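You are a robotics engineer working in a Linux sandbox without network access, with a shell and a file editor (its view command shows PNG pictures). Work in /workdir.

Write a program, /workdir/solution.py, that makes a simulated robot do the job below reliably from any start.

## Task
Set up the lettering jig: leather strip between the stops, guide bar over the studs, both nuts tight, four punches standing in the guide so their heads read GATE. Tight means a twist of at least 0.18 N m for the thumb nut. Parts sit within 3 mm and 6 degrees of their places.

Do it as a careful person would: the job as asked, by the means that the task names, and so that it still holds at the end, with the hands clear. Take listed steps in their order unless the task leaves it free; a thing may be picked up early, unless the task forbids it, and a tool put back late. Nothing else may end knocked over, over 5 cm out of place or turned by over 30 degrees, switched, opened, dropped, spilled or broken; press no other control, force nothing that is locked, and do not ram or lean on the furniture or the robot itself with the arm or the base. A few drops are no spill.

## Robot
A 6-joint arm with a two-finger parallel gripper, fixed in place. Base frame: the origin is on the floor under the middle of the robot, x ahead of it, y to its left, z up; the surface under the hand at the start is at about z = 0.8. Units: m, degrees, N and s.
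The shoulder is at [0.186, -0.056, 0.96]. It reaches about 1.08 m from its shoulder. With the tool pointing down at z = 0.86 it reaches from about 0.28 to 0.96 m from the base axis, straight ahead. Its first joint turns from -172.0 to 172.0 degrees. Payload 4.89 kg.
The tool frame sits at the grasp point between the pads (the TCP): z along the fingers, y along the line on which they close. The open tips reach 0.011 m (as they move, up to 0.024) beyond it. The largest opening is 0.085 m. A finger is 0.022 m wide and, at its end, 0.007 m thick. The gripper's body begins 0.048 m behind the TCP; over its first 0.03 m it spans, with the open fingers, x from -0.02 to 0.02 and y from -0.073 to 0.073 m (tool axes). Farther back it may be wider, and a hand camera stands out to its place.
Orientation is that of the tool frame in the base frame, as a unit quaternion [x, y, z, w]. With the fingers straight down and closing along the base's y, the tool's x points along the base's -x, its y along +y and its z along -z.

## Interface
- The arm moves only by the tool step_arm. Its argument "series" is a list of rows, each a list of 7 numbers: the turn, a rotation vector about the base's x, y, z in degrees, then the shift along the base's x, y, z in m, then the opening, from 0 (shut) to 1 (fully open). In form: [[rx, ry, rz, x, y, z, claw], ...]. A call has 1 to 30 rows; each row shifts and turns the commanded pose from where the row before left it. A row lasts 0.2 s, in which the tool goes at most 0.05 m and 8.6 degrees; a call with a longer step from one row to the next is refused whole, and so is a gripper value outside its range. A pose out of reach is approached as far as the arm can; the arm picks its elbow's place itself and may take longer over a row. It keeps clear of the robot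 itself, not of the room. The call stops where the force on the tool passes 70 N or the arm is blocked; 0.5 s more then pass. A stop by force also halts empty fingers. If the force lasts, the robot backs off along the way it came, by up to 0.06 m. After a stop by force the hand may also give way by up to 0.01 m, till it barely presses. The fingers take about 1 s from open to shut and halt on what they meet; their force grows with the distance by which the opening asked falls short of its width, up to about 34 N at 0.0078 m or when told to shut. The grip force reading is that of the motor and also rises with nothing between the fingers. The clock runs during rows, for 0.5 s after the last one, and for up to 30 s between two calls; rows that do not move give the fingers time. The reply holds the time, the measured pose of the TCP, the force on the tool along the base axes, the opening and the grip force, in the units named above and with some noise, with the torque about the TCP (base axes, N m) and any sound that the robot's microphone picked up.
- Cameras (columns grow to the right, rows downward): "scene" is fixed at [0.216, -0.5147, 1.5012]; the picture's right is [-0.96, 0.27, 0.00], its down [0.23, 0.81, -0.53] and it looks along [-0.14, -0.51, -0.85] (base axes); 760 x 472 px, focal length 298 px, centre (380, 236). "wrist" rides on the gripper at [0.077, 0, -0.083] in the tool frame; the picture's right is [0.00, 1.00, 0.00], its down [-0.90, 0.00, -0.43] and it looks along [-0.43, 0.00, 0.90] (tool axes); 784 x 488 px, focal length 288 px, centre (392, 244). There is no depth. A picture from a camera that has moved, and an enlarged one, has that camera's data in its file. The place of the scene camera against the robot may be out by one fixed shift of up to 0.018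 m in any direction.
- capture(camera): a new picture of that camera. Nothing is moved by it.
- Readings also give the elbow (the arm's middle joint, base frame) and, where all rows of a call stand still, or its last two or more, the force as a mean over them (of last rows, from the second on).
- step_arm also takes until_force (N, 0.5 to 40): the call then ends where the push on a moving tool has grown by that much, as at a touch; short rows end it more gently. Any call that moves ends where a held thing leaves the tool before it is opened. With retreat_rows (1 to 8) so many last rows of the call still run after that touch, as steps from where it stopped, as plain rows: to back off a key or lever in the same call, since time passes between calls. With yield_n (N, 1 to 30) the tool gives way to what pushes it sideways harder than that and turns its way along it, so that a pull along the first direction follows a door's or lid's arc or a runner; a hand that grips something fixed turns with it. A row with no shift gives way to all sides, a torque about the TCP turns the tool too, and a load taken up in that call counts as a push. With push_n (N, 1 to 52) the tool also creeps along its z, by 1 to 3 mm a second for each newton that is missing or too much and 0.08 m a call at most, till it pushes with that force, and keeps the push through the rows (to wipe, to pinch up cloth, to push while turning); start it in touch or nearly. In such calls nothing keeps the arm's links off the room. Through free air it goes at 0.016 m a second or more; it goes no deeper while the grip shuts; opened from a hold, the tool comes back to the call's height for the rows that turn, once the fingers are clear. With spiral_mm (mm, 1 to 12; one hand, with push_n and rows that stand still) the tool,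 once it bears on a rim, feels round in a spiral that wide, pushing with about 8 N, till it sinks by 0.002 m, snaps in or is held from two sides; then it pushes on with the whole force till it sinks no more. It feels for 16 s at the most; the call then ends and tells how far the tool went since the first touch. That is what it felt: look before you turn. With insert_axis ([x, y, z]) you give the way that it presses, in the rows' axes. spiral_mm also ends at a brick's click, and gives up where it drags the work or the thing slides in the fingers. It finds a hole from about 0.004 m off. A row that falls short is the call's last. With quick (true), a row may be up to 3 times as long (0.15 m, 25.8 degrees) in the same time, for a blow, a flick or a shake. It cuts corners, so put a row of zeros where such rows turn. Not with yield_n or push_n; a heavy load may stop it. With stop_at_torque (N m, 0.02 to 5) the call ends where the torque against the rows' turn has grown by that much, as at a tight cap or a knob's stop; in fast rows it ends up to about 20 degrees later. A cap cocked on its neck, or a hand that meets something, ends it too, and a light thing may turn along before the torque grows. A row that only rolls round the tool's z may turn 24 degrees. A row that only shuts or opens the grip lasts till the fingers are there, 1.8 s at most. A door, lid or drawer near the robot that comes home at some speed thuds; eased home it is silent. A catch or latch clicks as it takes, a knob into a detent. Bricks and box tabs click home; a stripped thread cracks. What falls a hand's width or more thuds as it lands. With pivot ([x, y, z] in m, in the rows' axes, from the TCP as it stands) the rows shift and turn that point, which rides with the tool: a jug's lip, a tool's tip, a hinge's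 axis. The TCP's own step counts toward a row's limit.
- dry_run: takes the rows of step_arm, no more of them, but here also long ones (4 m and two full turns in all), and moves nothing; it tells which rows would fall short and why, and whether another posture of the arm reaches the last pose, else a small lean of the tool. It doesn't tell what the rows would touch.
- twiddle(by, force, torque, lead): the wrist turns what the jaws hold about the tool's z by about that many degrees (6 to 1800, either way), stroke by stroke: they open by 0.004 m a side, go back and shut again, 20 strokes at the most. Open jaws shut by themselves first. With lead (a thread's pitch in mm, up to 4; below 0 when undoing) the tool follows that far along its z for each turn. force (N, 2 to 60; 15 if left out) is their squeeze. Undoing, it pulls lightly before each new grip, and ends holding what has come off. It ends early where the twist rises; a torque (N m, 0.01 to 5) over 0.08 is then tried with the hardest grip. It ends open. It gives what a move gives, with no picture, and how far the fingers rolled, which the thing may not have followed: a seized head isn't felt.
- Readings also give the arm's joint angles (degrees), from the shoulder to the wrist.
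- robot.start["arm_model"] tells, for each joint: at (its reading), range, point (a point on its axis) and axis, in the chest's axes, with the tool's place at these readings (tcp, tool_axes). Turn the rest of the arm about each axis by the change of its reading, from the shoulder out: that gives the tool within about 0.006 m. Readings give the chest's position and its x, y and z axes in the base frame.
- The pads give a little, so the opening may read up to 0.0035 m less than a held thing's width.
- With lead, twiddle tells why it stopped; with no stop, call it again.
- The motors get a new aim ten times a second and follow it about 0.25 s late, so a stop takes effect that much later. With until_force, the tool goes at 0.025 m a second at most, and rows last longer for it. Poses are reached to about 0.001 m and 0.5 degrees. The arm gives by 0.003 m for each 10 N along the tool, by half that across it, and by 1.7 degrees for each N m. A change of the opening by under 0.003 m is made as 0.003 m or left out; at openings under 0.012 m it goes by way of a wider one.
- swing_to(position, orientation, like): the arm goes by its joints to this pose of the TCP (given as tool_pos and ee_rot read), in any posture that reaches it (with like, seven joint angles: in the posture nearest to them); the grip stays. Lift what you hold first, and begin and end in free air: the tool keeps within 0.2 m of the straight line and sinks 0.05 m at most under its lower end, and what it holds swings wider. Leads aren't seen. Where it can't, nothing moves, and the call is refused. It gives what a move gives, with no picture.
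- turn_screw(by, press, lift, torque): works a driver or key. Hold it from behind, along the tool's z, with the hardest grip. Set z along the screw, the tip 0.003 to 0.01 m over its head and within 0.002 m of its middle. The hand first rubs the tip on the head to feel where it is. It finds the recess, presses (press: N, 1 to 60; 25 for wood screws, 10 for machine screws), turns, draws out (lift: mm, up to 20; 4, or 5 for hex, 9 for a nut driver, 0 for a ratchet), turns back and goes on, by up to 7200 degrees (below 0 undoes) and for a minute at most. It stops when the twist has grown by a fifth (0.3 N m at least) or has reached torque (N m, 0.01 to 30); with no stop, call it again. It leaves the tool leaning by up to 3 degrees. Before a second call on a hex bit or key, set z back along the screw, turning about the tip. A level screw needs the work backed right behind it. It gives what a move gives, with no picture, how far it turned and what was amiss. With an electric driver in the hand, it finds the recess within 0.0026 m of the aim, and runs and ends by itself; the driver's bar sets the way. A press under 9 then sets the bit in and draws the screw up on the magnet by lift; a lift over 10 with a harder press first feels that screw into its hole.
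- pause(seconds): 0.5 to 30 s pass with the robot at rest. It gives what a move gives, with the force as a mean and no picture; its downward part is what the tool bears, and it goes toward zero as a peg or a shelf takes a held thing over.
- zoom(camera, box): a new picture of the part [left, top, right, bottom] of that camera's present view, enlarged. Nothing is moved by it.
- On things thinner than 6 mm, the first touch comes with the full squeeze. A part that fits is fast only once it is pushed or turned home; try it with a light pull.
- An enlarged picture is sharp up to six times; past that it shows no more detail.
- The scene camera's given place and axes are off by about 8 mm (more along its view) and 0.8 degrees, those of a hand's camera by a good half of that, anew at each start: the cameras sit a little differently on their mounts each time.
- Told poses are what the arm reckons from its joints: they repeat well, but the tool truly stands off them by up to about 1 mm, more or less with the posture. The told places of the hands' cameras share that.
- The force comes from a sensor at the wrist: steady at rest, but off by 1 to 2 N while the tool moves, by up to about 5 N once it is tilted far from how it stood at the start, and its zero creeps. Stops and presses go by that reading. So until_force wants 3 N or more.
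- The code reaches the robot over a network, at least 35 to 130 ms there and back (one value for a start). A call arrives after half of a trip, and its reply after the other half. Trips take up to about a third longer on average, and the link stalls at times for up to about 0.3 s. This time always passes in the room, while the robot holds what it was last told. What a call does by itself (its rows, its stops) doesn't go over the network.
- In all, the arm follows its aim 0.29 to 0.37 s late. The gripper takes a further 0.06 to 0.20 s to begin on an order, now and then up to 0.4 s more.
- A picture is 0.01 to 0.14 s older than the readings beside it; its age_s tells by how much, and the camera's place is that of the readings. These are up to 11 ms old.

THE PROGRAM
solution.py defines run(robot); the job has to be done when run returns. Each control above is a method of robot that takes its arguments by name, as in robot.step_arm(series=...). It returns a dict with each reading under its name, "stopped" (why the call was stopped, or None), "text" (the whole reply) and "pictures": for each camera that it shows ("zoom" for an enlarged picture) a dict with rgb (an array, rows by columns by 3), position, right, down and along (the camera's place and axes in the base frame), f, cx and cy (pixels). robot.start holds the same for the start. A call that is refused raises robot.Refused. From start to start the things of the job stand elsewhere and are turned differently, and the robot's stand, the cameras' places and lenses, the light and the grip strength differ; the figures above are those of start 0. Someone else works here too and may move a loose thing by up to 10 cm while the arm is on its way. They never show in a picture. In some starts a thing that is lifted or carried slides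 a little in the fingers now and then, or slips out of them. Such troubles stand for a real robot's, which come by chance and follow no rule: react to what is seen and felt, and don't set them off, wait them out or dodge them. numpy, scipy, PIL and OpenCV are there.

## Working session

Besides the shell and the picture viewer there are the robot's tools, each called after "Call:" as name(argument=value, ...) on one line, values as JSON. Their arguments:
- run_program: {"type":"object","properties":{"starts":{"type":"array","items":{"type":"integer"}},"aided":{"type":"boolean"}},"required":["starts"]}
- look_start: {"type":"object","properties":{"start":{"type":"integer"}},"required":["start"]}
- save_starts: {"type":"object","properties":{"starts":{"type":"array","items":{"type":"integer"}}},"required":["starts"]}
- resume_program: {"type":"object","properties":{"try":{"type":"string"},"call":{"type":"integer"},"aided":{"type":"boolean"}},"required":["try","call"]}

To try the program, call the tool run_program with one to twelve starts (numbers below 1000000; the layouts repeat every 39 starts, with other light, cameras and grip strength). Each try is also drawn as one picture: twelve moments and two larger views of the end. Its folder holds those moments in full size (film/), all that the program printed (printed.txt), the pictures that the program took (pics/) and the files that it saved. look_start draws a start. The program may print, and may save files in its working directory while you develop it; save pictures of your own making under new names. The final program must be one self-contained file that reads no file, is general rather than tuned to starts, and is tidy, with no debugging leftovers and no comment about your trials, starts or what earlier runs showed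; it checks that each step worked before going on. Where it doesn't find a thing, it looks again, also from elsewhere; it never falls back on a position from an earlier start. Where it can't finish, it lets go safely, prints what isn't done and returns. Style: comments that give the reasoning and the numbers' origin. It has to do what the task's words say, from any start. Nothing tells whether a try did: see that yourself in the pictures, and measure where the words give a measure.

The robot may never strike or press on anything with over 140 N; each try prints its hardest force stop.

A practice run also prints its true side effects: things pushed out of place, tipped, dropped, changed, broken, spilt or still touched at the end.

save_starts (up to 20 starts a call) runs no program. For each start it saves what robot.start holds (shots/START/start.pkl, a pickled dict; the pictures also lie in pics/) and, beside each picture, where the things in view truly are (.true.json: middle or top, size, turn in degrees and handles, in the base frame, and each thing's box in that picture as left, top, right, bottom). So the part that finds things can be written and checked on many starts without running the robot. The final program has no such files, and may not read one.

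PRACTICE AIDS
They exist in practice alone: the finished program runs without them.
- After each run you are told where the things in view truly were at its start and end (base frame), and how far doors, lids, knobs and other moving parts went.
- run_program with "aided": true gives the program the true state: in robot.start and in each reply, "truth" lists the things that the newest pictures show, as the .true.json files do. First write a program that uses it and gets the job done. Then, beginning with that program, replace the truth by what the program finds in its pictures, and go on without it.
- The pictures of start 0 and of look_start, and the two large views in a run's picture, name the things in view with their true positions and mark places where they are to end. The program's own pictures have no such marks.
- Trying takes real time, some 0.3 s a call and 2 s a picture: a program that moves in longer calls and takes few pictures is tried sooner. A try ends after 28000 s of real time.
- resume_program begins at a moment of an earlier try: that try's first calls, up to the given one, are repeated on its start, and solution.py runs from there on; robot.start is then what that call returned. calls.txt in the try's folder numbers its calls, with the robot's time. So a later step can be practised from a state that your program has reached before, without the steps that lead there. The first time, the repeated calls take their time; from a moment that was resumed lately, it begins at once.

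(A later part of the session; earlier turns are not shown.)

```bash
cd /workdir && cat src/d_hand.py src/e_bench.py
```

```text
# ---------------------------------------------------------------- the hand

MAX_OPENING = 0.085
ROW_TURN, ROW_SHIFT = 8.5, 0.049    # just under what step_arm allows a row
# The arm's build, from robot.start["arm_model"]: where its first axis meets the shoulder's
# level, how far the wrist stands to the side of that, upper arm plus forearm, the link
# between the two first wrist joints, and the way from there to the TCP.
SHOULDER = np.array([0.06, 0.0, 0.96])
SIDEWAYS, ARM, WRIST_LINK, TOOL = 0.134, 0.817, 0.1, 0.242
SPARE_REACH = 0.008             # keeps the elbow bent by some 16 degrees
FIRST_LIMIT = 107               # further round, dry_run has the arm meet the robot's body


class Trouble(Exception):
    """A step did not work; the message says what was seen or felt."""


class Slip(Trouble):
    """The load has left the fingers."""


class OutOfReach(Trouble):
    """The arm has stopped short of where it was sent."""


Posture = namedtuple("Posture", "first last spare wrist")


def posture(T):
    """The first and the last joint's angle at tool pose T, the reach to spare, and the
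    places of the three wrist joints.

    The last joint reads 0 with the camera towards the robot; its range ends at 175.
    """
    wrist = carry(T, [0, 0, -TOOL]) - SHOULDER
    first = bearing(wrist) - np.degrees(np.arcsin(min(SIDEWAYS / np.hypot(*wrist[:2]), 1)))
    side = heading(first + 90)
    link = unit(np.cross(T[:3, 2], side))
    last = np.degrees(np.arctan2(link @ T[:3, 1], -link @ T[:3, 0]))
    joints = np.cumsum([wrist, -WRIST_LINK * link, -SIDEWAYS * side], 0)
    return Posture(first, last, ARM - np.linalg.norm(joints[2]), joints + SHOULDER)


def is_easy(p):
    return abs(p.first) < FIRST_LIMIT + 2 and abs(p.last) < 165 and p.spare > SPARE_REACH


def yaw_for(point, last=0.0):
    """The yaw of the downward tool over this point at which the last joint reads `last`."""
    return posture(downward(point, 0)).first + 180 - last


def reachable(T, pivot):
    """Pose T, leant about the pivot until the wrist is near enough and not too far round."""
    outward = bearing(pivot - SHOULDER)
    for _ in range(19):
        p = posture(T)
        if p.spare < SPARE_REACH:
            T = about(pivot, turn(*(2 * heading(outward - 90)))) @ T
        elif abs(p.first) > FIRST_LIMIT:
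            T = about(pivot, turn(*(2 * np.sign(p.first) * heading(outward)))) @ T
        else:
            break
    return T


def tip_reach(opening):
    """How far the fingertips stand beyond the TCP: they swing on 57 mm links."""
    return np.sqrt(0.0571 ** 2 - (opening / 2 - 0.0049) ** 2) - 0.0321


# A finger and its links, from the tip back and a little generously (mm): half the width, from
# and to how far outside the pad's face, from and to how far behind the tip.
FINGER = ((12, -0.6, 8.5, -0.6, 39), (12, 4, 12.5, 5.5, 16), (15, 4, 15, 16, 45),
          (20, 1, 30, 35, 70))


def finger_boxes(opening, pieces=FINGER):
    """The fingers in the tool frame."""
    w, tip = opening / 2 / MM, tip_reach(opening) / MM
    return [box((-half, s * (w + inner), tip - front), (half, s * (w + outer), tip - back))
            for half, inner, outer, front, back in pieces for s in (1, -1)]


def pad_boxes(opening):
    return finger_boxes(opening, FINGER[:1])


# The gripper's body and the camera.
HOUSING = [box((-38, -65, -48), (38, 65, -100)), box((52, -25, -68), (104, 25, -120))]


def hand_boxes(opening):
    return finger_boxes(opening) + HOUSING


class Hand:
    """The arm, its gripper and its camera."""

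    def __init__(self, robot):
        self.robot = robot
        self.note(robot.start)
        self.aim = self.pose                # the commanded pose
        self.grip = 1.0                     # the commanded opening, 0 to 1
        self.mount = np.eye(4)              # the camera's error on its mount
        self.wide = View(robot.start["pictures"]["wrist"])
        self.camera = inv(self.pose) @ self.wide.told

    def note(self, reply):
        self.pose = pose(reply["tool_pos"], Rotation.from_quat(reply["ee_rot"]).as_matrix())
        self.opening = reply["grip_width"]
        self.stopped = reply["stopped"] or ""

    def step(self, rows, **options):
        reply = self.robot.step_arm(series=[[*map(float, r), self.grip] for r in rows], **options)
        self.note(reply)
        short = "out of reach" in reply["text"]
        if self.stopped or short or "push_n" in options:
            self.aim = self.pose
        if "held thing left" in self.stopped:
            raise Slip("a part slipped out of the fingers")
        if short:
            raise OutOfReach("the arm cannot get there")

    def way_to(self, goal, stride):
        """Poses along the straight way. The tool leans straight over too, and rolls in the
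        direction that the last joint's range allows."""
        start, end = posture(self.aim), posture(goal)
        lean = swing(self.aim[:3, 2], goal[:3, 2])
        roll = end.last - start.last - wrap(end.first - start.first)
        roll += wrap(yaw_of(inv(turn(*lean) @ self.aim) @ goal) - roll)
        way = goal[:3, 3] - self.aim[:3, 3]
        degrees = np.linalg.norm([roll, *lean])
        n = np.ceil(max(np.linalg.norm(way) / stride, degrees / (ROW_TURN - 0.1), 1))
        return [pose(way * share) @ about(self.aim[:3, 3], turn(*(lean * share)))
                @ self.aim @ turn(rz=roll * share) for share in np.arange(1, n + 1) / n]

    def follow(self, way, **options):
        """Goes through the poses; gives whether it got there without a stop."""
        rows = []
        for a, b in zip([self.aim] + way, way):
            by, to = turn_between(a, b), (b - a)[:3, 3]
            n = 1 + int(max(np.linalg.norm(by) / ROW_TURN, np.linalg.norm(to) / ROW_SHIFT))
            rows += [np.hstack([by, to]) / n] * n
        for k in range(0, len(rows), 30):
            self.step(rows[k:k + 30], **options)
            if self.stopped:
                return False
        self.aim = way[-1]
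        return True

    def fly(self, way):
        """A way through free air; the still row at its end lets the arm catch up."""
        if not self.follow(way + way[-1:]):
            raise Trouble(f"the arm was stopped ({self.stopped})")

    def move(self, goal, stride=0.035):
        self.fly(self.way_to(goal, stride))

    def feel(self, goal, force=4.0, stride=0.005):
        """A slow move that ends at a touch; gives whether there was one."""
        return not self.follow(self.way_to(goal, stride), until_force=force)

    def sink(self, goal, short=0.0025):
        """Feels its way down; gives whether it came within `short` of the goal's height.
        The force reading wavers, so a touch counts only if it is felt again."""
        for _ in range(2):
            if self.pose[2, 3] > goal[2, 3] + 0.007 and self.feel(shift(z=0.006) @ goal):
                continue
            self.settle(shift(z=0.006) @ goal, 0.7)
            if not self.feel(goal, stride=0.002) or self.pose[2, 3] < goal[2, 3] + short:
                return True
        return False

    def touch_down(self, goal):
        """Feels its way down; gives whether it was stopped twice at the same height."""
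        height = np.inf
        while self.feel(goal, stride=0.002):
            if height - self.pose[2, 3] < 0.0015:
                return True
            height = self.pose[2, 3]
        return False

    def settle(self, goal, within=0.5):
        """The joints stick and slip by up to a millimetre, differently at each move: so the
        rest of the way is asked for again until the tool stands `within` so many mm."""
        for _ in range(4):
            if apart(self.pose, goal) < within * MM and abs(turn_between(self.pose, goal)[2]) < 0.4:
                return
            self.aim = self.pose
            self.move(goal)

    def set_opening(self, opening):
        grip = float(np.clip(opening / MAX_OPENING, 0, 1))
        if grip != self.grip:
            self.grip = grip
            self.step([np.zeros(6)])

    def twiddle(self, by, torque, pitch):
        """Turns a nut; gives the twist that stopped it (0 if none did) and the degrees rolled."""
        reply = self.robot.twiddle(by=float(by), force=15, torque=torque, lead=pitch)
        self.note(reply)
        self.aim, self.grip = self.pose, min(self.opening / MAX_OPENING, 1.0)
        if "hold nothing" in self.stopped:
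            raise Trouble("there is no nut between the fingers")
        short = re.search(r"at about ([\d.]+) N m", self.stopped)
        twist = float(short[1]) if short else torque * ("twist" in self.stopped)
        return twist, abs(reply["fingers rolled"])

    def viewpoint(self, target, yaw, distance):
        """Tool pose from which the camera, on the side towards yaw, looks at the target."""
        in_tool = carry(self.camera, [0, 0, distance])
        return reachable(downward(target, yaw) @ pose(-in_tool), target)

    def look(self, points=None):
        """A wrist picture, enlarged as far as it still shows these points."""
        if points is None:
            picture = self.robot.capture(camera="wrist")["pictures"]["wrist"]
        else:
            self.wide.camera = self.pose @ self.camera @ self.mount
            size = self.wide.size
            pixels = np.clip(self.wide.project(points), 0, size)
            # Enlarging more than six times shows no more detail.
            share = np.clip((np.ptp(pixels, axis=0) / size).max(), 1 / 6, 0.99)
            corner = np.clip((pixels.min(0) + pixels.max(0) - share * size) / 2,
                             0, (1 - share) * size)
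            frame = [float(v) for v in (*corner, *(corner + share * size))]
            picture = self.robot.zoom(camera="wrist", box=frame)["pictures"]["zoom"]
        return View(picture, self.mount, placed(self.pose, finger_boxes(self.opening)))


# ---------------------------------------------------------------- finding things on the desk

RACK_BLOCK = block(18, 18, 15)  # the rack, 84 x 84 x 20, is four such, each round a punch's foot
PENCILS = DESK + 0.2            # the hand is over them at this height ...
HIGH_VIEW = 0.33                # ... and so when it looks at the desk from this far

# Maps: where the desk is bare, where nothing unknown can stand high, where the pencils and
# machines may stand, and how far it is from the desk's front edge.
Desk = namedtuple("Desk", "bare low tall depth")


class Bench:
    """What is known of the things on the desk, and the looking that keeps it true."""

    def __init__(self, robot):
        self.hand = Hand(robot)
        self.where = {}         # name: Seen
        self.fresh = set()      # names of those measured since anything may have moved them
        self.taken = set()      # names of those that have been in the fingers
        self.lost = {}          # name: the place where it was last seen or held
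        self.rack = {}          # letter: the pose of its place in the rack
        self.yaws = {}          # name: the way in which its x last pointed
        self.middle = None      # where to begin a search
        self.desk = None
        self.load = None        # the name of the part in the fingers ...
        self.held = None        # ... and its pose in the tool frame

    # -- room to move in

    def carried(self, tool):
        return Seen(SHAPES[self.load], tool @ self.held)

    def obstacles(self, *but):
        return ([RACK_BLOCK._replace(pose=T) for T in self.rack.values()]
                + [b for name, seen in self.where.items()
                   if name not in but and name != self.load for b in bulk(seen)])

    def raised(self, T):
        """Tool pose T, lifted until the hand clears all parts by 12 mm."""
        level = max([DESK + (RACK_FLOOR + PUNCH[2]) * MM]
                    + [highest([b]) for b in self.obstacles()]) + 0.012
        for _ in range(3):
            T = shift(z=max(level - lowest(placed(T, hand_boxes(self.hand.opening))), 0)) @ T
            T = reachable(T, carry(T, [0, 0, 0.04]))
        return T

    def among_tall(self, T):
        """The share of the hand that might meet the tall things at tool pose T."""
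        points = filled(placed(T, hand_boxes(self.hand.opening)), 0.03)
        return np.mean(self.desk.tall[cells_of(points)] & (points[:, 2] < PENCILS))

    def rise(self):
        hand = self.hand
        goal = self.raised(hand.aim)
        climb, leans = goal[2, 3] - hand.aim[2, 3], tilt_of(inv(hand.aim) @ goal) > 0.5
        if leans and climb > 0.002:     # clear of the part before it leans
            with suppress(OutOfReach):
                hand.move(shift(z=min(climb, 0.02)) @ hand.aim)
        if leans or climb > 0.002:
            hand.move(goal)

    def travel(self, goal):
        """Takes the empty hand to the goal or, if that lies low, to the clear level over it.
        Near the tall things it goes over them, and comes down by feel."""
        hand, goal = self.hand, self.raised(goal)
        self.rise()
        if self.desk and any(map(self.among_tall, hand.way_to(goal, 0.03))):
            for T in hand.aim, goal:
                climb = max(PENCILS - lowest(placed(T, hand_boxes(hand.opening))), 0)
                hand.move(self.raised(shift(z=climb) @ T))
            if hand.feel(goal):
                hand.move(shift(z=0.02) @ hand.aim)
                raise OutOfReach("something tall is in the hand's way")
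        hand.move(goal)

    def ferry(self, goal):
        """Takes the load to just over the goal. It goes slowly and no higher than it has to,
        so that it comes to no harm and stays near if it falls."""
        hand = self.hand
        # Unknown things between the parts are flat; the highest is the strip's 10 mm rest.
        # A load that slides down by 15 mm in the fingers still has to clear them.
        ground = widened(relief(self.obstacles(), DESK + 0.01), 3) + 0.021
        # Where the hand now is, nothing tall can be.
        ground[self.desk.tall & (beside(placed(hand.aim, hand_boxes(MAX_OPENING))) > 0.01)] = PENCILS
        body = filled(hand_boxes(hand.opening) + bulk(self.carried(np.eye(4))), 0.008)
        way = [hand.aim] + hand.way_to(goal, 0.014)
        levels = []
        for T in way:
            points = carry(T, body)
            levels.append(T[2, 3] + (ground[cells_of(points)] - points[:, 2]).max())
        # The arm cuts corners: it is up a row early, and climbs by 15 mm a row at the most.
        rows = np.arange(len(way))
        levels = (levels - 0.015 * np.maximum(np.abs(rows - rows[:, None]) - 1, 0)).max(1)
        way = [reachable(shift(z=level - T[2, 3]) @ T, T[:3, 3]) for T, level in zip(way, levels)]
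        hand.fly(hand.way_to(way[0], 0.012) + way)

    # -- looking

    def look(self, points, *subjects):
        """A picture of the points; all known things but its subjects may be in the way."""
        blockers = self.obstacles(*subjects)
        if self.load and self.load not in subjects:
            blockers += bulk(self.carried(self.hand.pose))
        return self.hand.look(points).behind(blockers)

    def face(self, target, yaw, distance, aside=0.0):
        """Turns the camera on the target. If the arm stops short, the view from there has to do."""
        self.rise()
        self.hand.set_opening(MAX_OPENING)
        with suppress(OutOfReach):
            self.travel(self.hand.viewpoint(target, yaw, distance) @ shift(y=aside))

    def look_round(self, name, points, target, distance, yaws):
        """Pictures of the points from several sides, the nearest side first."""
        views = []
        ends = [abs(wrap(yaw - yaw_of(self.hand.aim))) for yaw in (yaws[0], yaws[-1])]
        for yaw in yaws if ends[0] < ends[1] else yaws[::-1]:
            self.face(target, yaw, distance)
            views.append(self.look(points, name))
        return views

    def outlooks(self, centre):
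        """Goes to one place after another from which to see the desk around `centre`."""
        outward = unit((centre - SHOULDER) * [1, 1, 0])
        left = np.cross([0, 0, 1], outward)
        for out, side in ((0.05, 0), (-0.1, 0.17), (-0.1, -0.17), (0.1, 0.15), (0.1, -0.15)):
            target = np.array([*(centre + out * outward + side * left)[:2], DESK])
            target += outward * max(0.58 - np.linalg.norm((target - SHOULDER)[:2]), 0)
            self.face(target, yaw_for(target), 0.44)
            yield self.hand.look(), target

    def twins(self, name):
        """The other known parts that look like this one."""
        return [seen for other, seen in self.where.items()
                if other != name and seen.shape is SHAPES[name]]

    def remember(self, name, seen):
        if name in ("jig", "bar"):      # alike from both ends: their x is kept the same way round
            seen = Seen(seen.shape, aligned(seen.pose, self.yaws.get(name, 0), 180))
            self.yaws[name] = yaw_of(seen.pose)
        if name in WORD and name not in self.taken and tilt_of(seen.pose) < 3:
            self.note_rack(name, seen.pose)
        self.where[name] = seen

    def note_rack(self, letter, T):
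        """A punch that the hand has not touched shows where the rack now is."""
        before = self.rack.setdefault(letter, T)
        if apart(before, T) > 0.008 or abs(turn_between(before, T)[2]) > 12:
            motion = flat((*T[:2, 3], before[2, 3]), yaw_of(T)) @ inv(before)
            self.rack = {other: motion @ place for other, place in self.rack.items()}
            for other in set(self.rack) - self.taken:
                self.where[other] = Seen(A_PUNCH, self.rack[other])
                self.fresh.discard(other)

    def identify(self, name, view, seen):
        """Notes a part that has been measured; gives whether it is the one asked for.
        A standing punch goes by its letter."""
        if seen is None:
            return False
        found = name
        if seen.shape is A_PUNCH and upright(seen):
            found, T = read_letter(view, seen.pose)
            seen = Seen(A_PUNCH, T)
        if found:
            self.remember(found, seen)
        return found == name

    def spot(self, name, view, centre, radius=0.35):
        """Looks for an upright part in a wide view, and makes sure in enlarged ones."""
        shape = SHAPES[name]
        cell = 0.002 if shape.radius > 0.04 else 0.0012
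        found = [Seen(shape, T) for score, T in
                 guesses(view, shape, centre, radius, cell, shape.levels, count=30)
                 if score > 0.52 and 0.3 < apart(T, pose(SHOULDER)) < 1.05
                 and all(apart(T, twin.pose) > 0.014 for twin in self.twins(name))]
        for guess in found[:6]:
            close = self.look(corners(bulk(guess), 0.015), name)
            if self.identify(name, close, measure([close], guess, 0.008)):
                return True
        return False

    def rummage(self, name, place):
        """Looks from three sides for a part that lies anyhow within 0.1 m of the place."""
        shape, centre = SHAPES[name], np.array([*place[:2], DESK + 0.015])
        rim = [centre + (0.11 + shape.radius / 2) * heading(a) for a in range(0, 360, 30)]
        views = self.look_round(name, np.array(rim), centre, HIGH_VIEW,
                                [yaw_for(centre, last) for last in (-100, 0, 100)])
        twins = [b for twin in self.twins(name) for b in bulk(twin)]
        fits = [measure_fallen(views, shape, T)
                for T in Scatter(views, shape).find(centre, 0.1, self.obstacles(name), twins)]
        found = []
        for _, seen in sorted(filter(None, fits), key=lambda fit: -fit[0]):
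            if all(np.linalg.norm(middle_of(seen) - middle_of(other)) > 0.01 for other in found):
                found.append(seen)
        return found[:3]

    def sightings(self, name):
        """Looks further and further afield, and gives what might be the part."""
        if name == "jig" and "bar" in self.where and self.where["bar"].pose[2, 3] > DESK + 0.015:
            bar = self.locate("bar").pose       # it hides much of the jig, but shows where that is
            yield Seen(A_JIG, flat((*bar[:2, 3], DESK), yaw_of(bar)))
        place = self.lost.get(name, self.middle)
        if name in self.lost:
            yield from self.rummage(name, place)
        for view, target in self.outlooks(place):
            if self.spot(name, view, (place + target) / 2):
                yield self.where[name]
        for way in [np.zeros(3)] + [heading(a) for a in range(0, 360, 60)]:
            yield from self.rummage(name, place + 0.16 * way)

    def inspect(self, name):
        """Measures a part from near by; gives whether it was about where last seen."""
        near = self.where[name]
        shape, points = near.shape, corners(bulk(near), 0.018)
        if upright(near):
            distance = 0.16 + 0.6 * shape.radius
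            yaw = yaw_for(top_of(near))
            if shape.radius > 0.04:     # a long part shows best between the fingers
                yaw = yaw_of(aligned(near.pose, yaw, 180))
            views = self.look_round(name, points, top_of(near), distance, [yaw - 30, yaw + 30])
            seen = measure(views, near)
        else:
            target = middle_of(near)
            views = self.look_round(name, points, target, HIGH_VIEW,
                                    [yaw_for(target, last) for last in (-100, 0, 100)])
            _, seen = measure_fallen(views, shape, near.pose) or (0, None)
        return any(self.identify(name, view, seen) for view in views)

    def search(self, name):
        if name in self.where:
            self.lost[name] = middle_of(self.where.pop(name))
        for guess in self.sightings(name):
            self.where[name] = guess
            if self.inspect(name):
                self.survey()       # much may have changed since the last
                return
            del self.where[name]
        raise Trouble(f"the {name} is nowhere to be seen")

    def locate(self, name):
        """A fresh measure of a part, wherever it now is."""
        before = self.where.get(name)
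        if before is None or not (name in self.fresh or self.inspect(name)):
            self.search(name)
        self.fresh.add(name)
        if name == "jig" and before and apart(before.pose, self.where[name].pose) > 0.005:
            for other in set(self.where) - self.fresh:      # what lay on it has gone along
                on_jig = inv(before.pose) @ self.where[other].pose
                if (np.abs(on_jig[:2, 3]) < np.array(PLATE[:2]) * MM).all():
                    self.where[other] = Seen(SHAPES[other], self.where[name].pose @ on_jig)
        return self.where[name]

    # -- getting to know the desk

    def find_bar(self):
        """The bar's blue shows from afar. Failing that, the reach is swept from above."""
        views = [View(picture) for picture in self.hand.robot.start["pictures"].values()]
        found = [guess for view in views for p in blue_spots(view)
                 for guess in guesses(view, A_BAR, p, 0.03, 0.002, [DESK])]
        # The blue machines at the back of the desk fit its outline by under 0.5.
        spots = [T[:3, 3] for score, T in sorted(found, key=lambda guess: -guess[0]) if score > 0.55]
        first = bearing(self.hand.pose[:3, 3])
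        sweep = [heading(np.clip(first + a, -90, 110)) * 0.55 + [0, 0, DESK]
                 for a in (0, 35, -35, 70, -70, 105, -105, 140, -140)]
        for centre in spots[:2] + sweep:
            view, _ = next(self.outlooks(centre))
            if any(self.spot("bar", view, p, 0.03) for p in blue_spots(view)):
                self.middle = self.where["bar"].pose[:3, 3]
                return
        raise Trouble("the guide bar is nowhere to be seen")

    def calibrate(self):
        """The camera sits up to some 8 mm off its told place. Views of the bar from all
        round agree only with the true one."""
        for _ in range(3):
            views, singles = [], []
            for last, distance, side in ((0, 0.30, 0.09), (120, 0.22, 0), (-40, 0.22, -0.06),
                                         (-120, 0.22, 0)):
                bar = self.where["bar"]
                target = top_of(bar)
                self.face(target, yaw_for(target, last), distance, side)
                views.append(self.look(corners(bulk(bar), 0.025), "bar"))
                singles.append(measure(views[-1:], bar, 0.025))
                if singles[-1] is None:
                    any(self.spot("bar", view, target) for view, _ in self.outlooks(target))
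                    break
            else:
                mount, T, error = fit_mount(views, bar_edges, [s.pose for s in singles])
                if error < 0.22:            # mm; a bar that stood still gives about 0.1
                    self.hand.mount = mount
                    self.remember("bar", Seen(A_BAR, T))
                    return
        raise Trouble("the hand's camera could not be calibrated")

    def survey(self):
        """Notes where the parts are and what is round them, so that the hand can keep clear."""
        views = []
        for view, target in itertools.islice(self.outlooks(self.middle), 3):
            views.append(view)
            for name in SHAPES:
                if name not in self.where:
                    self.spot(name, view, target)
        self.map_desk(views)

    def map_desk(self, views):
        from_parts = beside(self.obstacles())
        bare, overlooked = bare_desk(views, (from_parts > 0.015) & (from_parts < 0.035))
        if not bare.any():
            raise Trouble("no bare desk is to be seen")
        aisle = enclosed(bare | (np.linalg.norm(PLAN[..., :2], axis=2) < 0.1)) & ~enclosed(bare)
        low, depth = bare | aisle | (from_parts < 0.035), room_in(~aisle)
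        # The pencils stand some 0.42 m from the edge.
        self.desk = Desk(bare, low, ~overlooked & (depth > 0.37), depth)
```

```bash
cd /workdir && cat src/f_handle.py
```

```text
# ---------------------------------------------------------------- handling parts

# The grip in which an upright part fits between the stops, nuts and punches: its width between
# the pads, the fingertips' height over its underside, how far from its middle they may sit
# (all mm), and how far the hand may lean.
Grip = namedtuple("Grip", "width tips offsets lean", defaults=((0,), 0))
GRIPS = {A_STRIP: Grip(31, -0.5, (0, 12, -12, 25, -25)),
         A_BAR: Grip(30, 4, (0, 12, -12, 25, -25, 40, -40)),
         A_NUT: Grip(27, 4.5),
         A_PUNCH: Grip(14, 30, lean=25)}
# With its tips on the desk the hand can lean so far with the camera under it, and so far the
# other way: together the quarter turn that a toppled part needs.
TUMBLE_LEANS = (35, 55)
# How far (mm) the pads then reach past the part's middle towards the side that goes down:
# on a nut to 1 mm from that side, on a punch so that they hold it over its weight.
TUMBLE_REACHES = {(A_PUNCH, 1): 8, (A_NUT, 1): 9.7, (A_NUT, 2): 12}

# `part` is the part's pose; a working grasp is one in which it can go to its seat. The hand
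# opens by `slack` more than the width, and has `room` to the nearest thing.
Grasp = namedtuple("Grasp", "tool width part working slack room", defaults=(0.012, 0.0))


def tool_on(T, grip, along=0.0, lean=0.0):
    """The tool's pose on a part that rests in the frame T, leant about the line on which
    the pads close. The pads are 22 mm wide: the further they lean, the nearer to the
    middle comes their lower corner."""
    a = np.radians(lean)
    beyond = 11 * np.sign(a) * (np.cos(a) - np.cos(2 * a))
    return (T @ shift((along - beyond) * MM, 0, (grip.tips + 11 * abs(np.sin(a))) * MM)
            @ turn(ry=lean) @ turn(rx=180) @ shift(z=-tip_reach(grip.width * MM)))


def levelled(T):
    """A tilt that is within the error of measuring is none."""
    return flat(T[:3, 3], yaw_of(T)) if tilt_of(T) < 3 else T


def stance(seen):
    """The number of the rest that a part is nearest to, and the frame in which it has that rest.
    A punch that leans far counts as lying, for it may be head down."""
    shape, T = seen
    rest = min(round(tilt_of(T) / 90), len(shape.rests) - 1)
    if shape is A_PUNCH:
        rest = int(not upright(seen))
    spins = range(0, 360, shape.period or 3) if rest == 1 else [0]
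    return rest, min((T @ turn(rz=spin) @ inv(shape.rests[rest]) for spin in spins), key=tilt_of)


def working_grasps(seen):
    """The ways to take a part in its grip, each with a cost for its offset and lean."""
    grip, T, is_round = GRIPS[seen.shape], levelled(seen.pose), not seen.shape.period
    for spin, along, lean in itertools.product(
            range(0, 360, 15 if is_round else 180) if upright(seen) else (),
            grip.offsets, range(-grip.lean, grip.lean + 1, 5)):
        tool = tool_on(T @ turn(rz=spin), grip, along, lean)
        yield (0.1 * abs(along) + 0.15 * abs(lean) + 0.05 * (180 - tilt_of(tool)),
               Grasp(tool, grip.width * MM, T @ turn(rz=spin * is_round), True))


def pinches(seen):
    """The ways to take a part that lies anyhow, with pads that close along a level line or,
    on the heavy bar, square to its sloping faces. It costs where they bite little, stand
    askew to its faces or sit far from its middle; from 4 cm off, its weight may twist it out."""
    body, normals, (_, resting) = solid(seen), normals_of(seen), stance(seen)
    both = [*normals, *-normals]
    lines = {(round(bearing(n), 1), 0) for n in both if abs(n[2]) < 0.9}
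    lines |= {(bearing(n) + 90, -np.degrees(np.arcsin(n[2])))
              for n in both if seen.shape is A_BAR and 0.1 < abs(n[2]) < 0.75}
    for (yaw, roll), lean in itertools.product(lines, range(-30, 31, 10)):
        frame = downward(middle_of(seen), yaw) @ turn(rx=roll) @ turn(ry=lean)
        x, y, z = carry(inv(frame), body).T / MM
        askew = np.degrees(np.arccos(min(np.abs(normals @ frame[:3, 1]).max(), 1)))
        awkward = 0.2 * askew + 0.05 * abs(lean) + 0.1 * (180 - tilt_of(inv(resting) @ frame))
        width, stride = np.ptp(y) * MM, max((np.ptp(x) - 20) / 14, 4)
        for along in np.arange(-7, 8) * stride if width < MAX_OPENING - 0.012 else ():
            # How deep the tips must go to get to the outermost points on both sides.
            depth = max(np.min(z + 0.5 * np.abs(x - along), initial=np.inf,
                               where=flank & (np.abs(x - along) < 7))
                        for flank in (y < y.min() + 0.7, y > y.max() - 0.7))
            for bite, risk in ((11, 0), (8, 2), (5, 5), (3, 10)) if depth < np.inf else ():
                tool = frame @ shift(along * MM, 0, (depth + bite) * MM - tip_reach(width))
                yield (risk + awkward + 100 * width + max(0.2 * abs(along), abs(along) - 32),
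                       Grasp(tool, width, seen.pose, False))


def squeezed(seen, across, width):
    """A part between pads that have closed to this width: as it lay, or with a face turned
    square to them. Gives that pose; None if it is not the part that they hold."""
    turns = sorted((swing(n * np.copysign(1, n @ across), across) for n in normals_of(seen)),
                   key=np.linalg.norm)[:2 if seen.shape.period else 1]
    poses = [about(middle_of(seen), turn(*by)) @ seen.pose for by in [np.zeros(3)] + turns
             if np.linalg.norm(by) < 70]
    misses = np.abs([np.ptp(solid(Seen(seen.shape, T)) @ across) - width for T in poses])
    return poses[np.argmax(misses < misses.min() + MM)] if misses.min() < 0.003 else None


class Clearing:
    """Rates places on the desk for letting go of a part with the tool at `release` from the
    place, and for taking it again or, if it is toppled, turning it over there. A place is a
    level frame; the hand leans along its x."""

    HAND = filled(hand_boxes(0.04), 0.02)
    JOINT = filled([block(60, 60, -60, -65)], 0.02)     # the underside of a wrist joint

    def __init__(self, seen, release, obstacles, desk):
        heights = relief(obstacles, DESK - 0.012)
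        self.ground, self.low = np.where(desk.tall, PENCILS, widened(heights, 3) + 0.008), desk.low
        rest, _ = stance(seen)
        leans = (TUMBLE_LEANS[0], -TUMBLE_LEANS[1]) if rest else (0,)
        self.tools = [tool_on(np.eye(4), Grip(27, 1), 0, lean) for lean in leans]
        self.footprint = filled(placed(seen.shape.rests[rest], seen.shape.boxes), 0.02)
        bare = desk.bare & (heights < DESK)
        if release is None:     # it lies on the desk, and the map may show it
            bare |= (beside(bulk(seen)) < 0.02) & (heights < DESK)
        else:
            self.tools.append(release)
        # The fingers want 4 cm beside the part. Within 9 cm of the edge it could fall off,
        # and from 21 cm back on, the hand comes near the machines and pencils.
        self.room = room_in(bare)
        self.costs = (0.04 / self.room.clip(MM, 0.04) + 2 * 0.09 / desk.depth.clip(MM, 0.09)
                      + 40 * (desk.depth - 0.21).clip(0)
                      + np.linalg.norm(PLAN - middle_of(seen), axis=2))

    def cost(self, place):
        cost = self.costs[cells_of(carry(place, self.footprint))].max()
        for tool in place @ self.tools:
            p = posture(tool)
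            for points in carry(tool, self.HAND), (p.wrist[:, None] + self.JOINT).reshape(-1, 3):
                cells = cells_of(points)
                cost += 1 - self.low[cells].mean() + 20 * (points[:, 2] < self.ground[cells]).any()
            # With over half a metre to spare the arm is folded against the robot's stand.
            cost += 20 * (not is_easy(p) or p.spare > 0.5) + 0.1 * max(abs(p.first) - 102, 0)
            cost += 0.0005 * abs(p.last) + 0.005 * max(abs(p.last) - 120, 0)
        return cost

    def best(self):
        spots, floors = PLAN[::4, ::4].reshape(-1, 3), self.costs[::4, ::4].ravel()
        best = np.inf, None
        for k in np.argsort(floors)[:400]:
            for yaw in range(0, 360, 15) if floors[k] < best[0] else ():
                place = flat(spots[k], yaw)
                best = min(best, (self.cost(place), place), key=lambda choice: choice[0])
        return best[1]


class Handler(Bench):
    """Takes parts up, stands them upright and puts them in their seats."""

    def __init__(self, robot):
        super().__init__(robot)
        self.bumps = []         # (a part's middle, a box where the fingertips met something by it)
        self.prop = []          # a box for what the strip has last leant on
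        self.shunned = []       # boxes on the desk where something has gone wrong
        self.width = None       # of the load, between the pads

    def unseen(self, seen):
        """What must be near a part: what the fingers have met there and, where the strip has
        leant sideways, something about as high as its rest."""
        boxes = [b for at, b in self.bumps if np.linalg.norm(at - middle_of(seen)) < 0.008]
        if seen.shape is A_STRIP:
            roll = seen.pose[2, 1]
            if abs(roll) > 0.2 and on_desk(seen):
                under = flat((*middle_of(seen)[:2], DESK), yaw_of(seen.pose) + 180 * (roll < 0))
                self.prop = [box((-55, 6, 0), (55, 45, 10), under)]
            boxes += self.prop
        return boxes

    def choose_grasp(self, name, seat=None):
        """The grasp with the most room for the hand, the least lean and an easy wrist;
        if it can be, one in which the part can go to its `seat`."""
        seen = self.where[name]
        near = [b for b in self.obstacles() if apart(b.pose, seen.pose) < 0.25]
        # Tips that reach a little too deep stop in good time on what the part lies on.
        near = [b._replace(pose=shift(z=-0.005) @ b.pose)
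                if highest([b]) < lowest(bulk(seen)) + 0.002 else b for b in near]
        near += self.unseen(seen) + [block(2000, 2000, DESK / MM - 5)]
        choices = [(cost + 0.3 * (12 - slack) + 14 * (not working),
                    grasp._replace(working=working, slack=slack * MM))
                   for cost, grasp in (*working_grasps(seen), *pinches(seen))
                   for working in {grasp.working, False} for slack in (12, 7)]
        hands, best = {}, (np.inf, None)
        for cost, grasp in sorted(choices, key=lambda choice: choice[0]):
            if cost > best[0]:
                break
            postures = [posture(grasp.tool), posture(shift(z=0.02) @ grasp.tool)]
            if seat is not None and grasp.working:
                postures.append(posture(shift(z=0.03) @ seat @ inv(grasp.part) @ grasp.tool))
            if not all(map(is_easy, postures)):
                continue
            opening = round(grasp.width + grasp.slack, 3)
            if opening not in hands:
                hands[opening] = np.vstack([filled(finger_boxes(opening), 0.005),
                                            filled(HOUSING, 0.015)])
            room = clearance(carry(grasp.tool, hands[opening]), near)
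            crowded = (3 - room / MM).clip(0)
            wrist = max(abs(p.last) for p in postures)
            cost += (3 * crowded.max() + 0.1 * crowded.sum() + 20 * self.among_tall(grasp.tool)
                     + 0.02 * wrist + 0.1 * max(wrist - 90, 0))
            if cost < best[0]:
                best = cost, grasp._replace(room=room.min())
        if best[1] is None:
            raise Trouble(f"the {name} is out of reach")
        return best[1]

    def note_bump(self, name, opening):
        """There is no telling which finger it was, so both keep off these spots from now on."""
        for pad in pad_boxes(opening):
            tip = self.hand.pose @ shift(0, (pad.lo[1] + pad.hi[1]) / 2, pad.hi[2])
            column = block(10, 3, 0, -80)._replace(pose=flat(tip[:3, 3], yaw_of(tip)))
            self.bumps.append((middle_of(self.where[name]), column))

    def reach_down(self, name, tool, opening):
        self.fresh -= {name, "jig"}
        self.travel(tool)
        self.hand.set_opening(opening)
        if not self.hand.sink(tool):
            self.note_bump(name, opening)
            raise Trouble("the fingers met something on the way down")

    def take(self, name, grasp):
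        hand, seen, opening = self.hand, Seen(SHAPES[name], grasp.part), grasp.width + grasp.slack
        self.reach_down(name, grasp.tool, opening)
        with suppress(Slip):        # the width tells that as well
            hand.set_opening(0)
        width = hand.opening
        part = squeezed(seen, grasp.tool[:3, 1], width)
        if part is None:
            self.note_bump(name, opening)
            hand.set_opening(opening)
            raise Trouble(f"the fingers closed to {width / MM:.0f} mm")
        # The pads draw the part to their middle.
        x, _, z = carry(inv(hand.pose), grasp.tool[:3, 3])
        self.load, self.width = name, width
        self.held = shift(x, 0, z) @ inv(grasp.tool) @ (grasp.part if grasp.working else part)
        self.taken.add(name)
        self.ferry(hand.aim)        # straight up, to see how it hangs before it passes anything
        self.check_load()

    def let_go(self):
        hand = self.hand
        self.where[self.load], self.load = self.carried(hand.pose), None
        aslant = abs(hand.pose[2, 1]) > 0.1
        if aslant:      # the lower finger needs room to open ...
            tips = lowest(placed(hand.pose, pad_boxes(self.width + 0.009)))
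            hand.move(shift(z=np.clip(DESK + MM - tips, 0, 0.004)) @ hand.aim)
        hand.set_opening(self.width + 0.009)
        if aslant:      # ... and is drawn out from under the part
            hand.move(hand.aim @ shift(z=-0.03), 0.005)
        self.rise()

    def check_load(self):
        """Measures the load again, as it may have slid; gives the picture. The pads leave
        it free only to shift along them and to turn about the line between them."""
        hand = self.hand
        if hand.opening < self.width - 0.003:
            part = squeezed(self.carried(hand.pose), hand.pose[:3, 1], hand.opening)
            if part is None:
                raise Slip("a part slipped out of the fingers")
            self.width, self.held = hand.opening, inv(hand.pose) @ part
        seen = self.carried(hand.pose)
        view = hand.look(corners(bulk(seen), 0.025))
        views = [view.behind(self.obstacles())]
        freedom = (np.array([(0.5, 3, 0.5), (3, 0.5, 2)]) @ np.abs(self.held[:3, :3])).ravel()
        pads = carry(hand.pose, [0, 0, tip_reach(hand.opening) - 0.01])
        best = refine(views, seen.shape.body, seen.pose, freedom)
        for enough, sways in ((0.8, (0, -6, 6, -14, 14)), (0.68, range(-80, 81, 10))):
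            for sway, x, z in itertools.product(sways if best.support < enough else (),
                                                (0, -5, 5), (0, 4, 9)):
                slid = about(pads, turn(*(sway * hand.pose[:3, 1]))) @ seen.pose
                slid = pose(hand.pose[:3, :3] @ [x * MM, 0, z * MM]) @ slid
                fit = refine(views, seen.shape.body, slid, freedom)
                if fit.support > best.support + 0.03:
                    best = fit
        if best.support > 0.66:
            self.held = inv(hand.pose) @ best.pose
        return view

    # -- setting parts down and standing them up

    def clearing(self, name, seen, release=None):
        return Clearing(seen, release, self.obstacles(name) + self.shunned, self.desk)

    def set_down(self, seat):
        """Puts the load on the desk, in this pose."""
        self.ferry(seat @ inv(self.held))
        self.check_load()
        self.hand.move(shift(z=0.025) @ self.grounded(seat @ inv(self.held)), 0.01)
        self.let_down()

    def foot(self, tool):
        """How high the load's or the fingertips' lowest point is at this tool pose."""
        return lowest(bulk(self.carried(tool)) + placed(tool, pad_boxes(self.width)))

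    def grounded(self, tool, lean=60):
        """The tool pose with the load or the fingertips on the desk, righted to this `lean` and
        until the housing is 12 mm clear. The load's weight mends what tilt that leaves."""
        while lowest(placed(tool, HOUSING)) < self.foot(tool) + 0.012 or tilt_of(tool) < 180 - lean:
            back = 2 * unit(swing(tool[:3, 2], [0, 0, -1]))
            tool = about(middle_of(self.carried(tool)), turn(*back)) @ tool
        return shift(z=DESK - self.foot(tool)) @ tool

    def let_down(self):
        """Puts the load on whatever is under it; lets go only once that bears it."""
        hand = self.hand
        goal = shift(z=DESK - self.foot(hand.aim)) @ hand.aim
        if not hand.touch_down(shift(z=-0.012) @ goal):
            # In a weak grip the desk pushes the load up unfelt; the picture tells if it has.
            self.held = inv(hand.pose) @ goal @ self.held
            self.check_load()
            if self.foot(hand.pose) < DESK - 0.006:
                raise Trouble("the desk is not felt where it should be")
        self.let_go()

    def park(self):
        """Puts the load down in the open, in the rest that it is nearest to."""
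        seen = self.carried(self.hand.pose)
        _, frame = stance(seen)
        # A bar on its side falls flat from 31 degrees on, so there is no need to lean far.
        release = shift(z=-DESK) @ self.grounded(inv(frame) @ self.hand.pose, 48)
        release = turn(rz=180 * (release[0, 0] < 0)) @ release
        self.set_down(self.clearing(self.load, seen, release).best() @ release @ self.held)

    def find_head(self, letter):
        """Looks at both ends of a lying punch; its head is the one with the white label."""
        T, ends = self.where[letter].pose, []
        for end in (T, T @ A_PUNCH.flip):
            head, out = carry(end, A_PUNCH.top), bearing(end[:3, 2])
            self.face(head + 0.03 * heading(out), out, 0.2)
            view = self.hand.look(head + corners([block(12, 12, 12, -12)]))
            if read_letter(view, end)[0]:
                ends.append((np.median(view.colours(carry(end, A_PUNCH.face))), len(ends), end))
        if not ends:
            raise Trouble("neither end of a fallen punch shows a letter")
        self.where[letter] = Seen(A_PUNCH, max(ends)[2])

    def tumble(self, name, parked):
        """Turns a toppled part a quarter turn towards upright, if it lies flat on the desk,
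        where it was `parked` or about as well in the open; gives whether it did."""
        shape = SHAPES[name]
        rest, frame = stance(self.where[name])
        if rest == 0 or tilt_of(frame) > 8 or frame[2, 3] > DESK + 0.003:
            return False
        clearing = self.clearing(name, self.where[name])
        place = min((flat((*frame[:2, 3], DESK), yaw_of(frame) + turned)
                     for turned in range(0, 360, 180 if rest == 1 else 15)), key=clearing.cost)
        if not parked and clearing.cost(place) > clearing.cost(clearing.best()) + 0.4:
            return False
        if shape is A_PUNCH:
            self.find_head(name)
        # The hand first leans towards the end that comes up, which is made the frame's x.
        back = int(rest == 1 and self.where[name].pose[:3, 2] @ place[:3, 0] < 0)
        frame, lean = place @ turn(rz=180 * back), TUMBLE_LEANS[back]
        width = GRIPS[shape].width * MM
        across, up, _ = 11 * heading(lean)      # from the middle of a tip to its corners
        tool = (frame @ shift((across - TUMBLE_REACHES[shape, rest]) * MM, 0, (up + 1) * MM)
                @ turn(ry=lean) @ downward((0, 0, tip_reach(width)), 180 * back))
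        self.take(name, Grasp(tool, width, frame @ shape.rests[rest], False))
        self.set_down(frame @ shape.rests[rest - 1])
        return True

    def push_out(self, name, grasp):
        """Pushes the strip by one end towards the open, if it lies so close beside something,
        or so leans on it, that no finger fits there; gives whether it did. Pushed aslant, the
        end swings away from the thing, and a leaning strip sinks flat as it slides."""
        hand, seen = self.hand, self.where[name]
        if not (seen.shape is A_STRIP and on_desk(seen) and grasp.room < -MM):
            return False
        room, near = self.clearing(name, seen).room, self.obstacles(name) + self.unseen(seen)
        fingers, body = filled(hand_boxes(0), 0.008), filled(A_STRIP.boxes, 0.008)
        pushes = []
        for end, side, aside in itertools.product((0, 180), (-1, 0, 1), (-0.009, 0, 0.009)):
            T = flat((*middle_of(seen)[:2], DESK), yaw_of(seen.pose) + end)
            spot = carry(T, [-STRIP[0] * MM - 0.02, aside, MM])
            yaw = yaw_of(aligned(T @ turn(rz=90), yaw_for(spot), 180))
            tool = reachable(downward(spot, yaw) @ shift(z=-tip_reach(0)), spot)
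            way = [T @ shift(x, side * y) @ inv(T) @ tool
                   for x, y in ((0, 0), (0.015, 0), (0.07, 0.035))]
            # Its far end may follow sideways, or not.
            after = T @ shift(0.055, side * 0.017) @ turn(rz=-10 * side)
            covered = np.vstack([carry(after @ turn(rz=a * side), body) for a in (-10, 10)])
            passed = np.vstack([covered] + [carry(step, fingers) for step in way])
            cells = cells_of(covered)
            merit = (room[cells].clip(0, 0.04).mean() + 2 * min(room[cells_of(spot)], 0.016)
                     + self.desk.depth[cells].clip(0, 0.09).mean()
                     + 10 * min(clearance(passed, near).min(), 0.003) - self.among_tall(tool)
                     - abs(aside))
            pushes.append((merit, way, after))
        _, way, after = max(pushes, key=lambda push: push[0])
        self.reach_down(name, way[0], 0)
        if any(hand.feel(step, 7) for step in way[1:]):
            hand.move(pose(0.003 * unit((way[0] - hand.aim)[:3, 3])) @ hand.aim)
        else:
            self.where[name] = Seen(A_STRIP, after)
        self.rise()
        return True

    def fetch(self, name, seat=None):
        """Gets a part into the fingers in a working grasp. One that is toppled, or hemmed
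        in, is first moved into the open and stood upright."""
        put = None
        for _ in range(7):
            middle = middle_of(self.locate(name))
            if not self.tumble(name, put is not None and np.linalg.norm(middle - put) < 0.01):
                grasp = self.choose_grasp(name, seat)
                if self.push_out(name, grasp):
                    continue
                self.take(name, grasp)
                if grasp.working:
                    return
                self.park()
            put = middle_of(self.where[name])
        raise Trouble(f"the {name} does not stay upright")

    # -- seating parts

    def tool_for(self, seat):
        """The tool pose that has the load in this seat."""
        shape = SHAPES[self.load]
        if shape is not A_PUNCH:
            turned = yaw_for(seat[:3, 3]) + yaw_of(turn(rx=180) @ self.held)
            seat = aligned(seat, turned, shape.period)
        tool = seat @ inv(self.held)
        if tilt_of(tool) < 150:     # leant further, the hand would meet the parts on the jig
            raise Trouble(f"the {self.load} has turned in the fingers")
        return tool

    def gap(self, seat):
        return (self.hand.pose @ self.held)[2, 3] - seat[2, 3]

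    def insert(self, base, place, entry):
        """Lowers the load to `place` in the base's frame and lets go; the last `entry` of
        the way is guided by stops, studs or a socket."""
        hand = self.hand
        for _ in range(3):
            seat = self.where[base].pose @ place
            self.ferry(self.tool_for(seat))
            if hand.feel(shift(z=entry + 0.005) @ self.tool_for(seat)):
                hand.move(shift(z=0.008) @ hand.aim)
            # Load and base in one close picture: the camera's errors cancel.
            view = self.check_load()
            view = view.behind(self.obstacles(base) + bulk(self.carried(hand.pose)))
            shape, T = self.where[base]
            fit = refine([view], shape.edges, T, (0, 0, 0.2, 0.5, 0.5, 0), (1.2, 0.7, 0.5))
            if fit.support < 0.4:       # little of it shows past the load
                raise Trouble(f"the {base} is no longer where it was")
            self.where[base] = Seen(shape, fit.pose)
            seat = fit.pose @ place
            goal = self.tool_for(seat)
            if not hand.feel(shift(z=entry + 0.003) @ goal):
                hand.settle(hand.aim)
                if self.lower(goal, seat, entry):
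                    self.let_go()
                    return
        raise Trouble("it does not go into its place")

    def lower(self, goal, seat, entry):
        """Gives whether the load went home. One that only rubs goes on under a firmer push.
        Where it bears on a rim, or on the shoulder under a stud's thread, the hand feels
        round for the way in."""
        hand = self.hand
        hand.feel(shift(z=-0.003) @ goal, 5, 0.002)
        if self.gap(seat) > 0.004:
            hand.feel(shift(z=-0.003 - self.gap(seat)) @ hand.aim, 10, 0.002)
        if self.gap(seat) > 0.004 and entry > 0.008:
            hand.step([np.zeros(6)] * 5, push_n=8, spiral_mm=2.5, insert_axis=[0, 0, -1])
        return self.gap(seat) < 0.004
```

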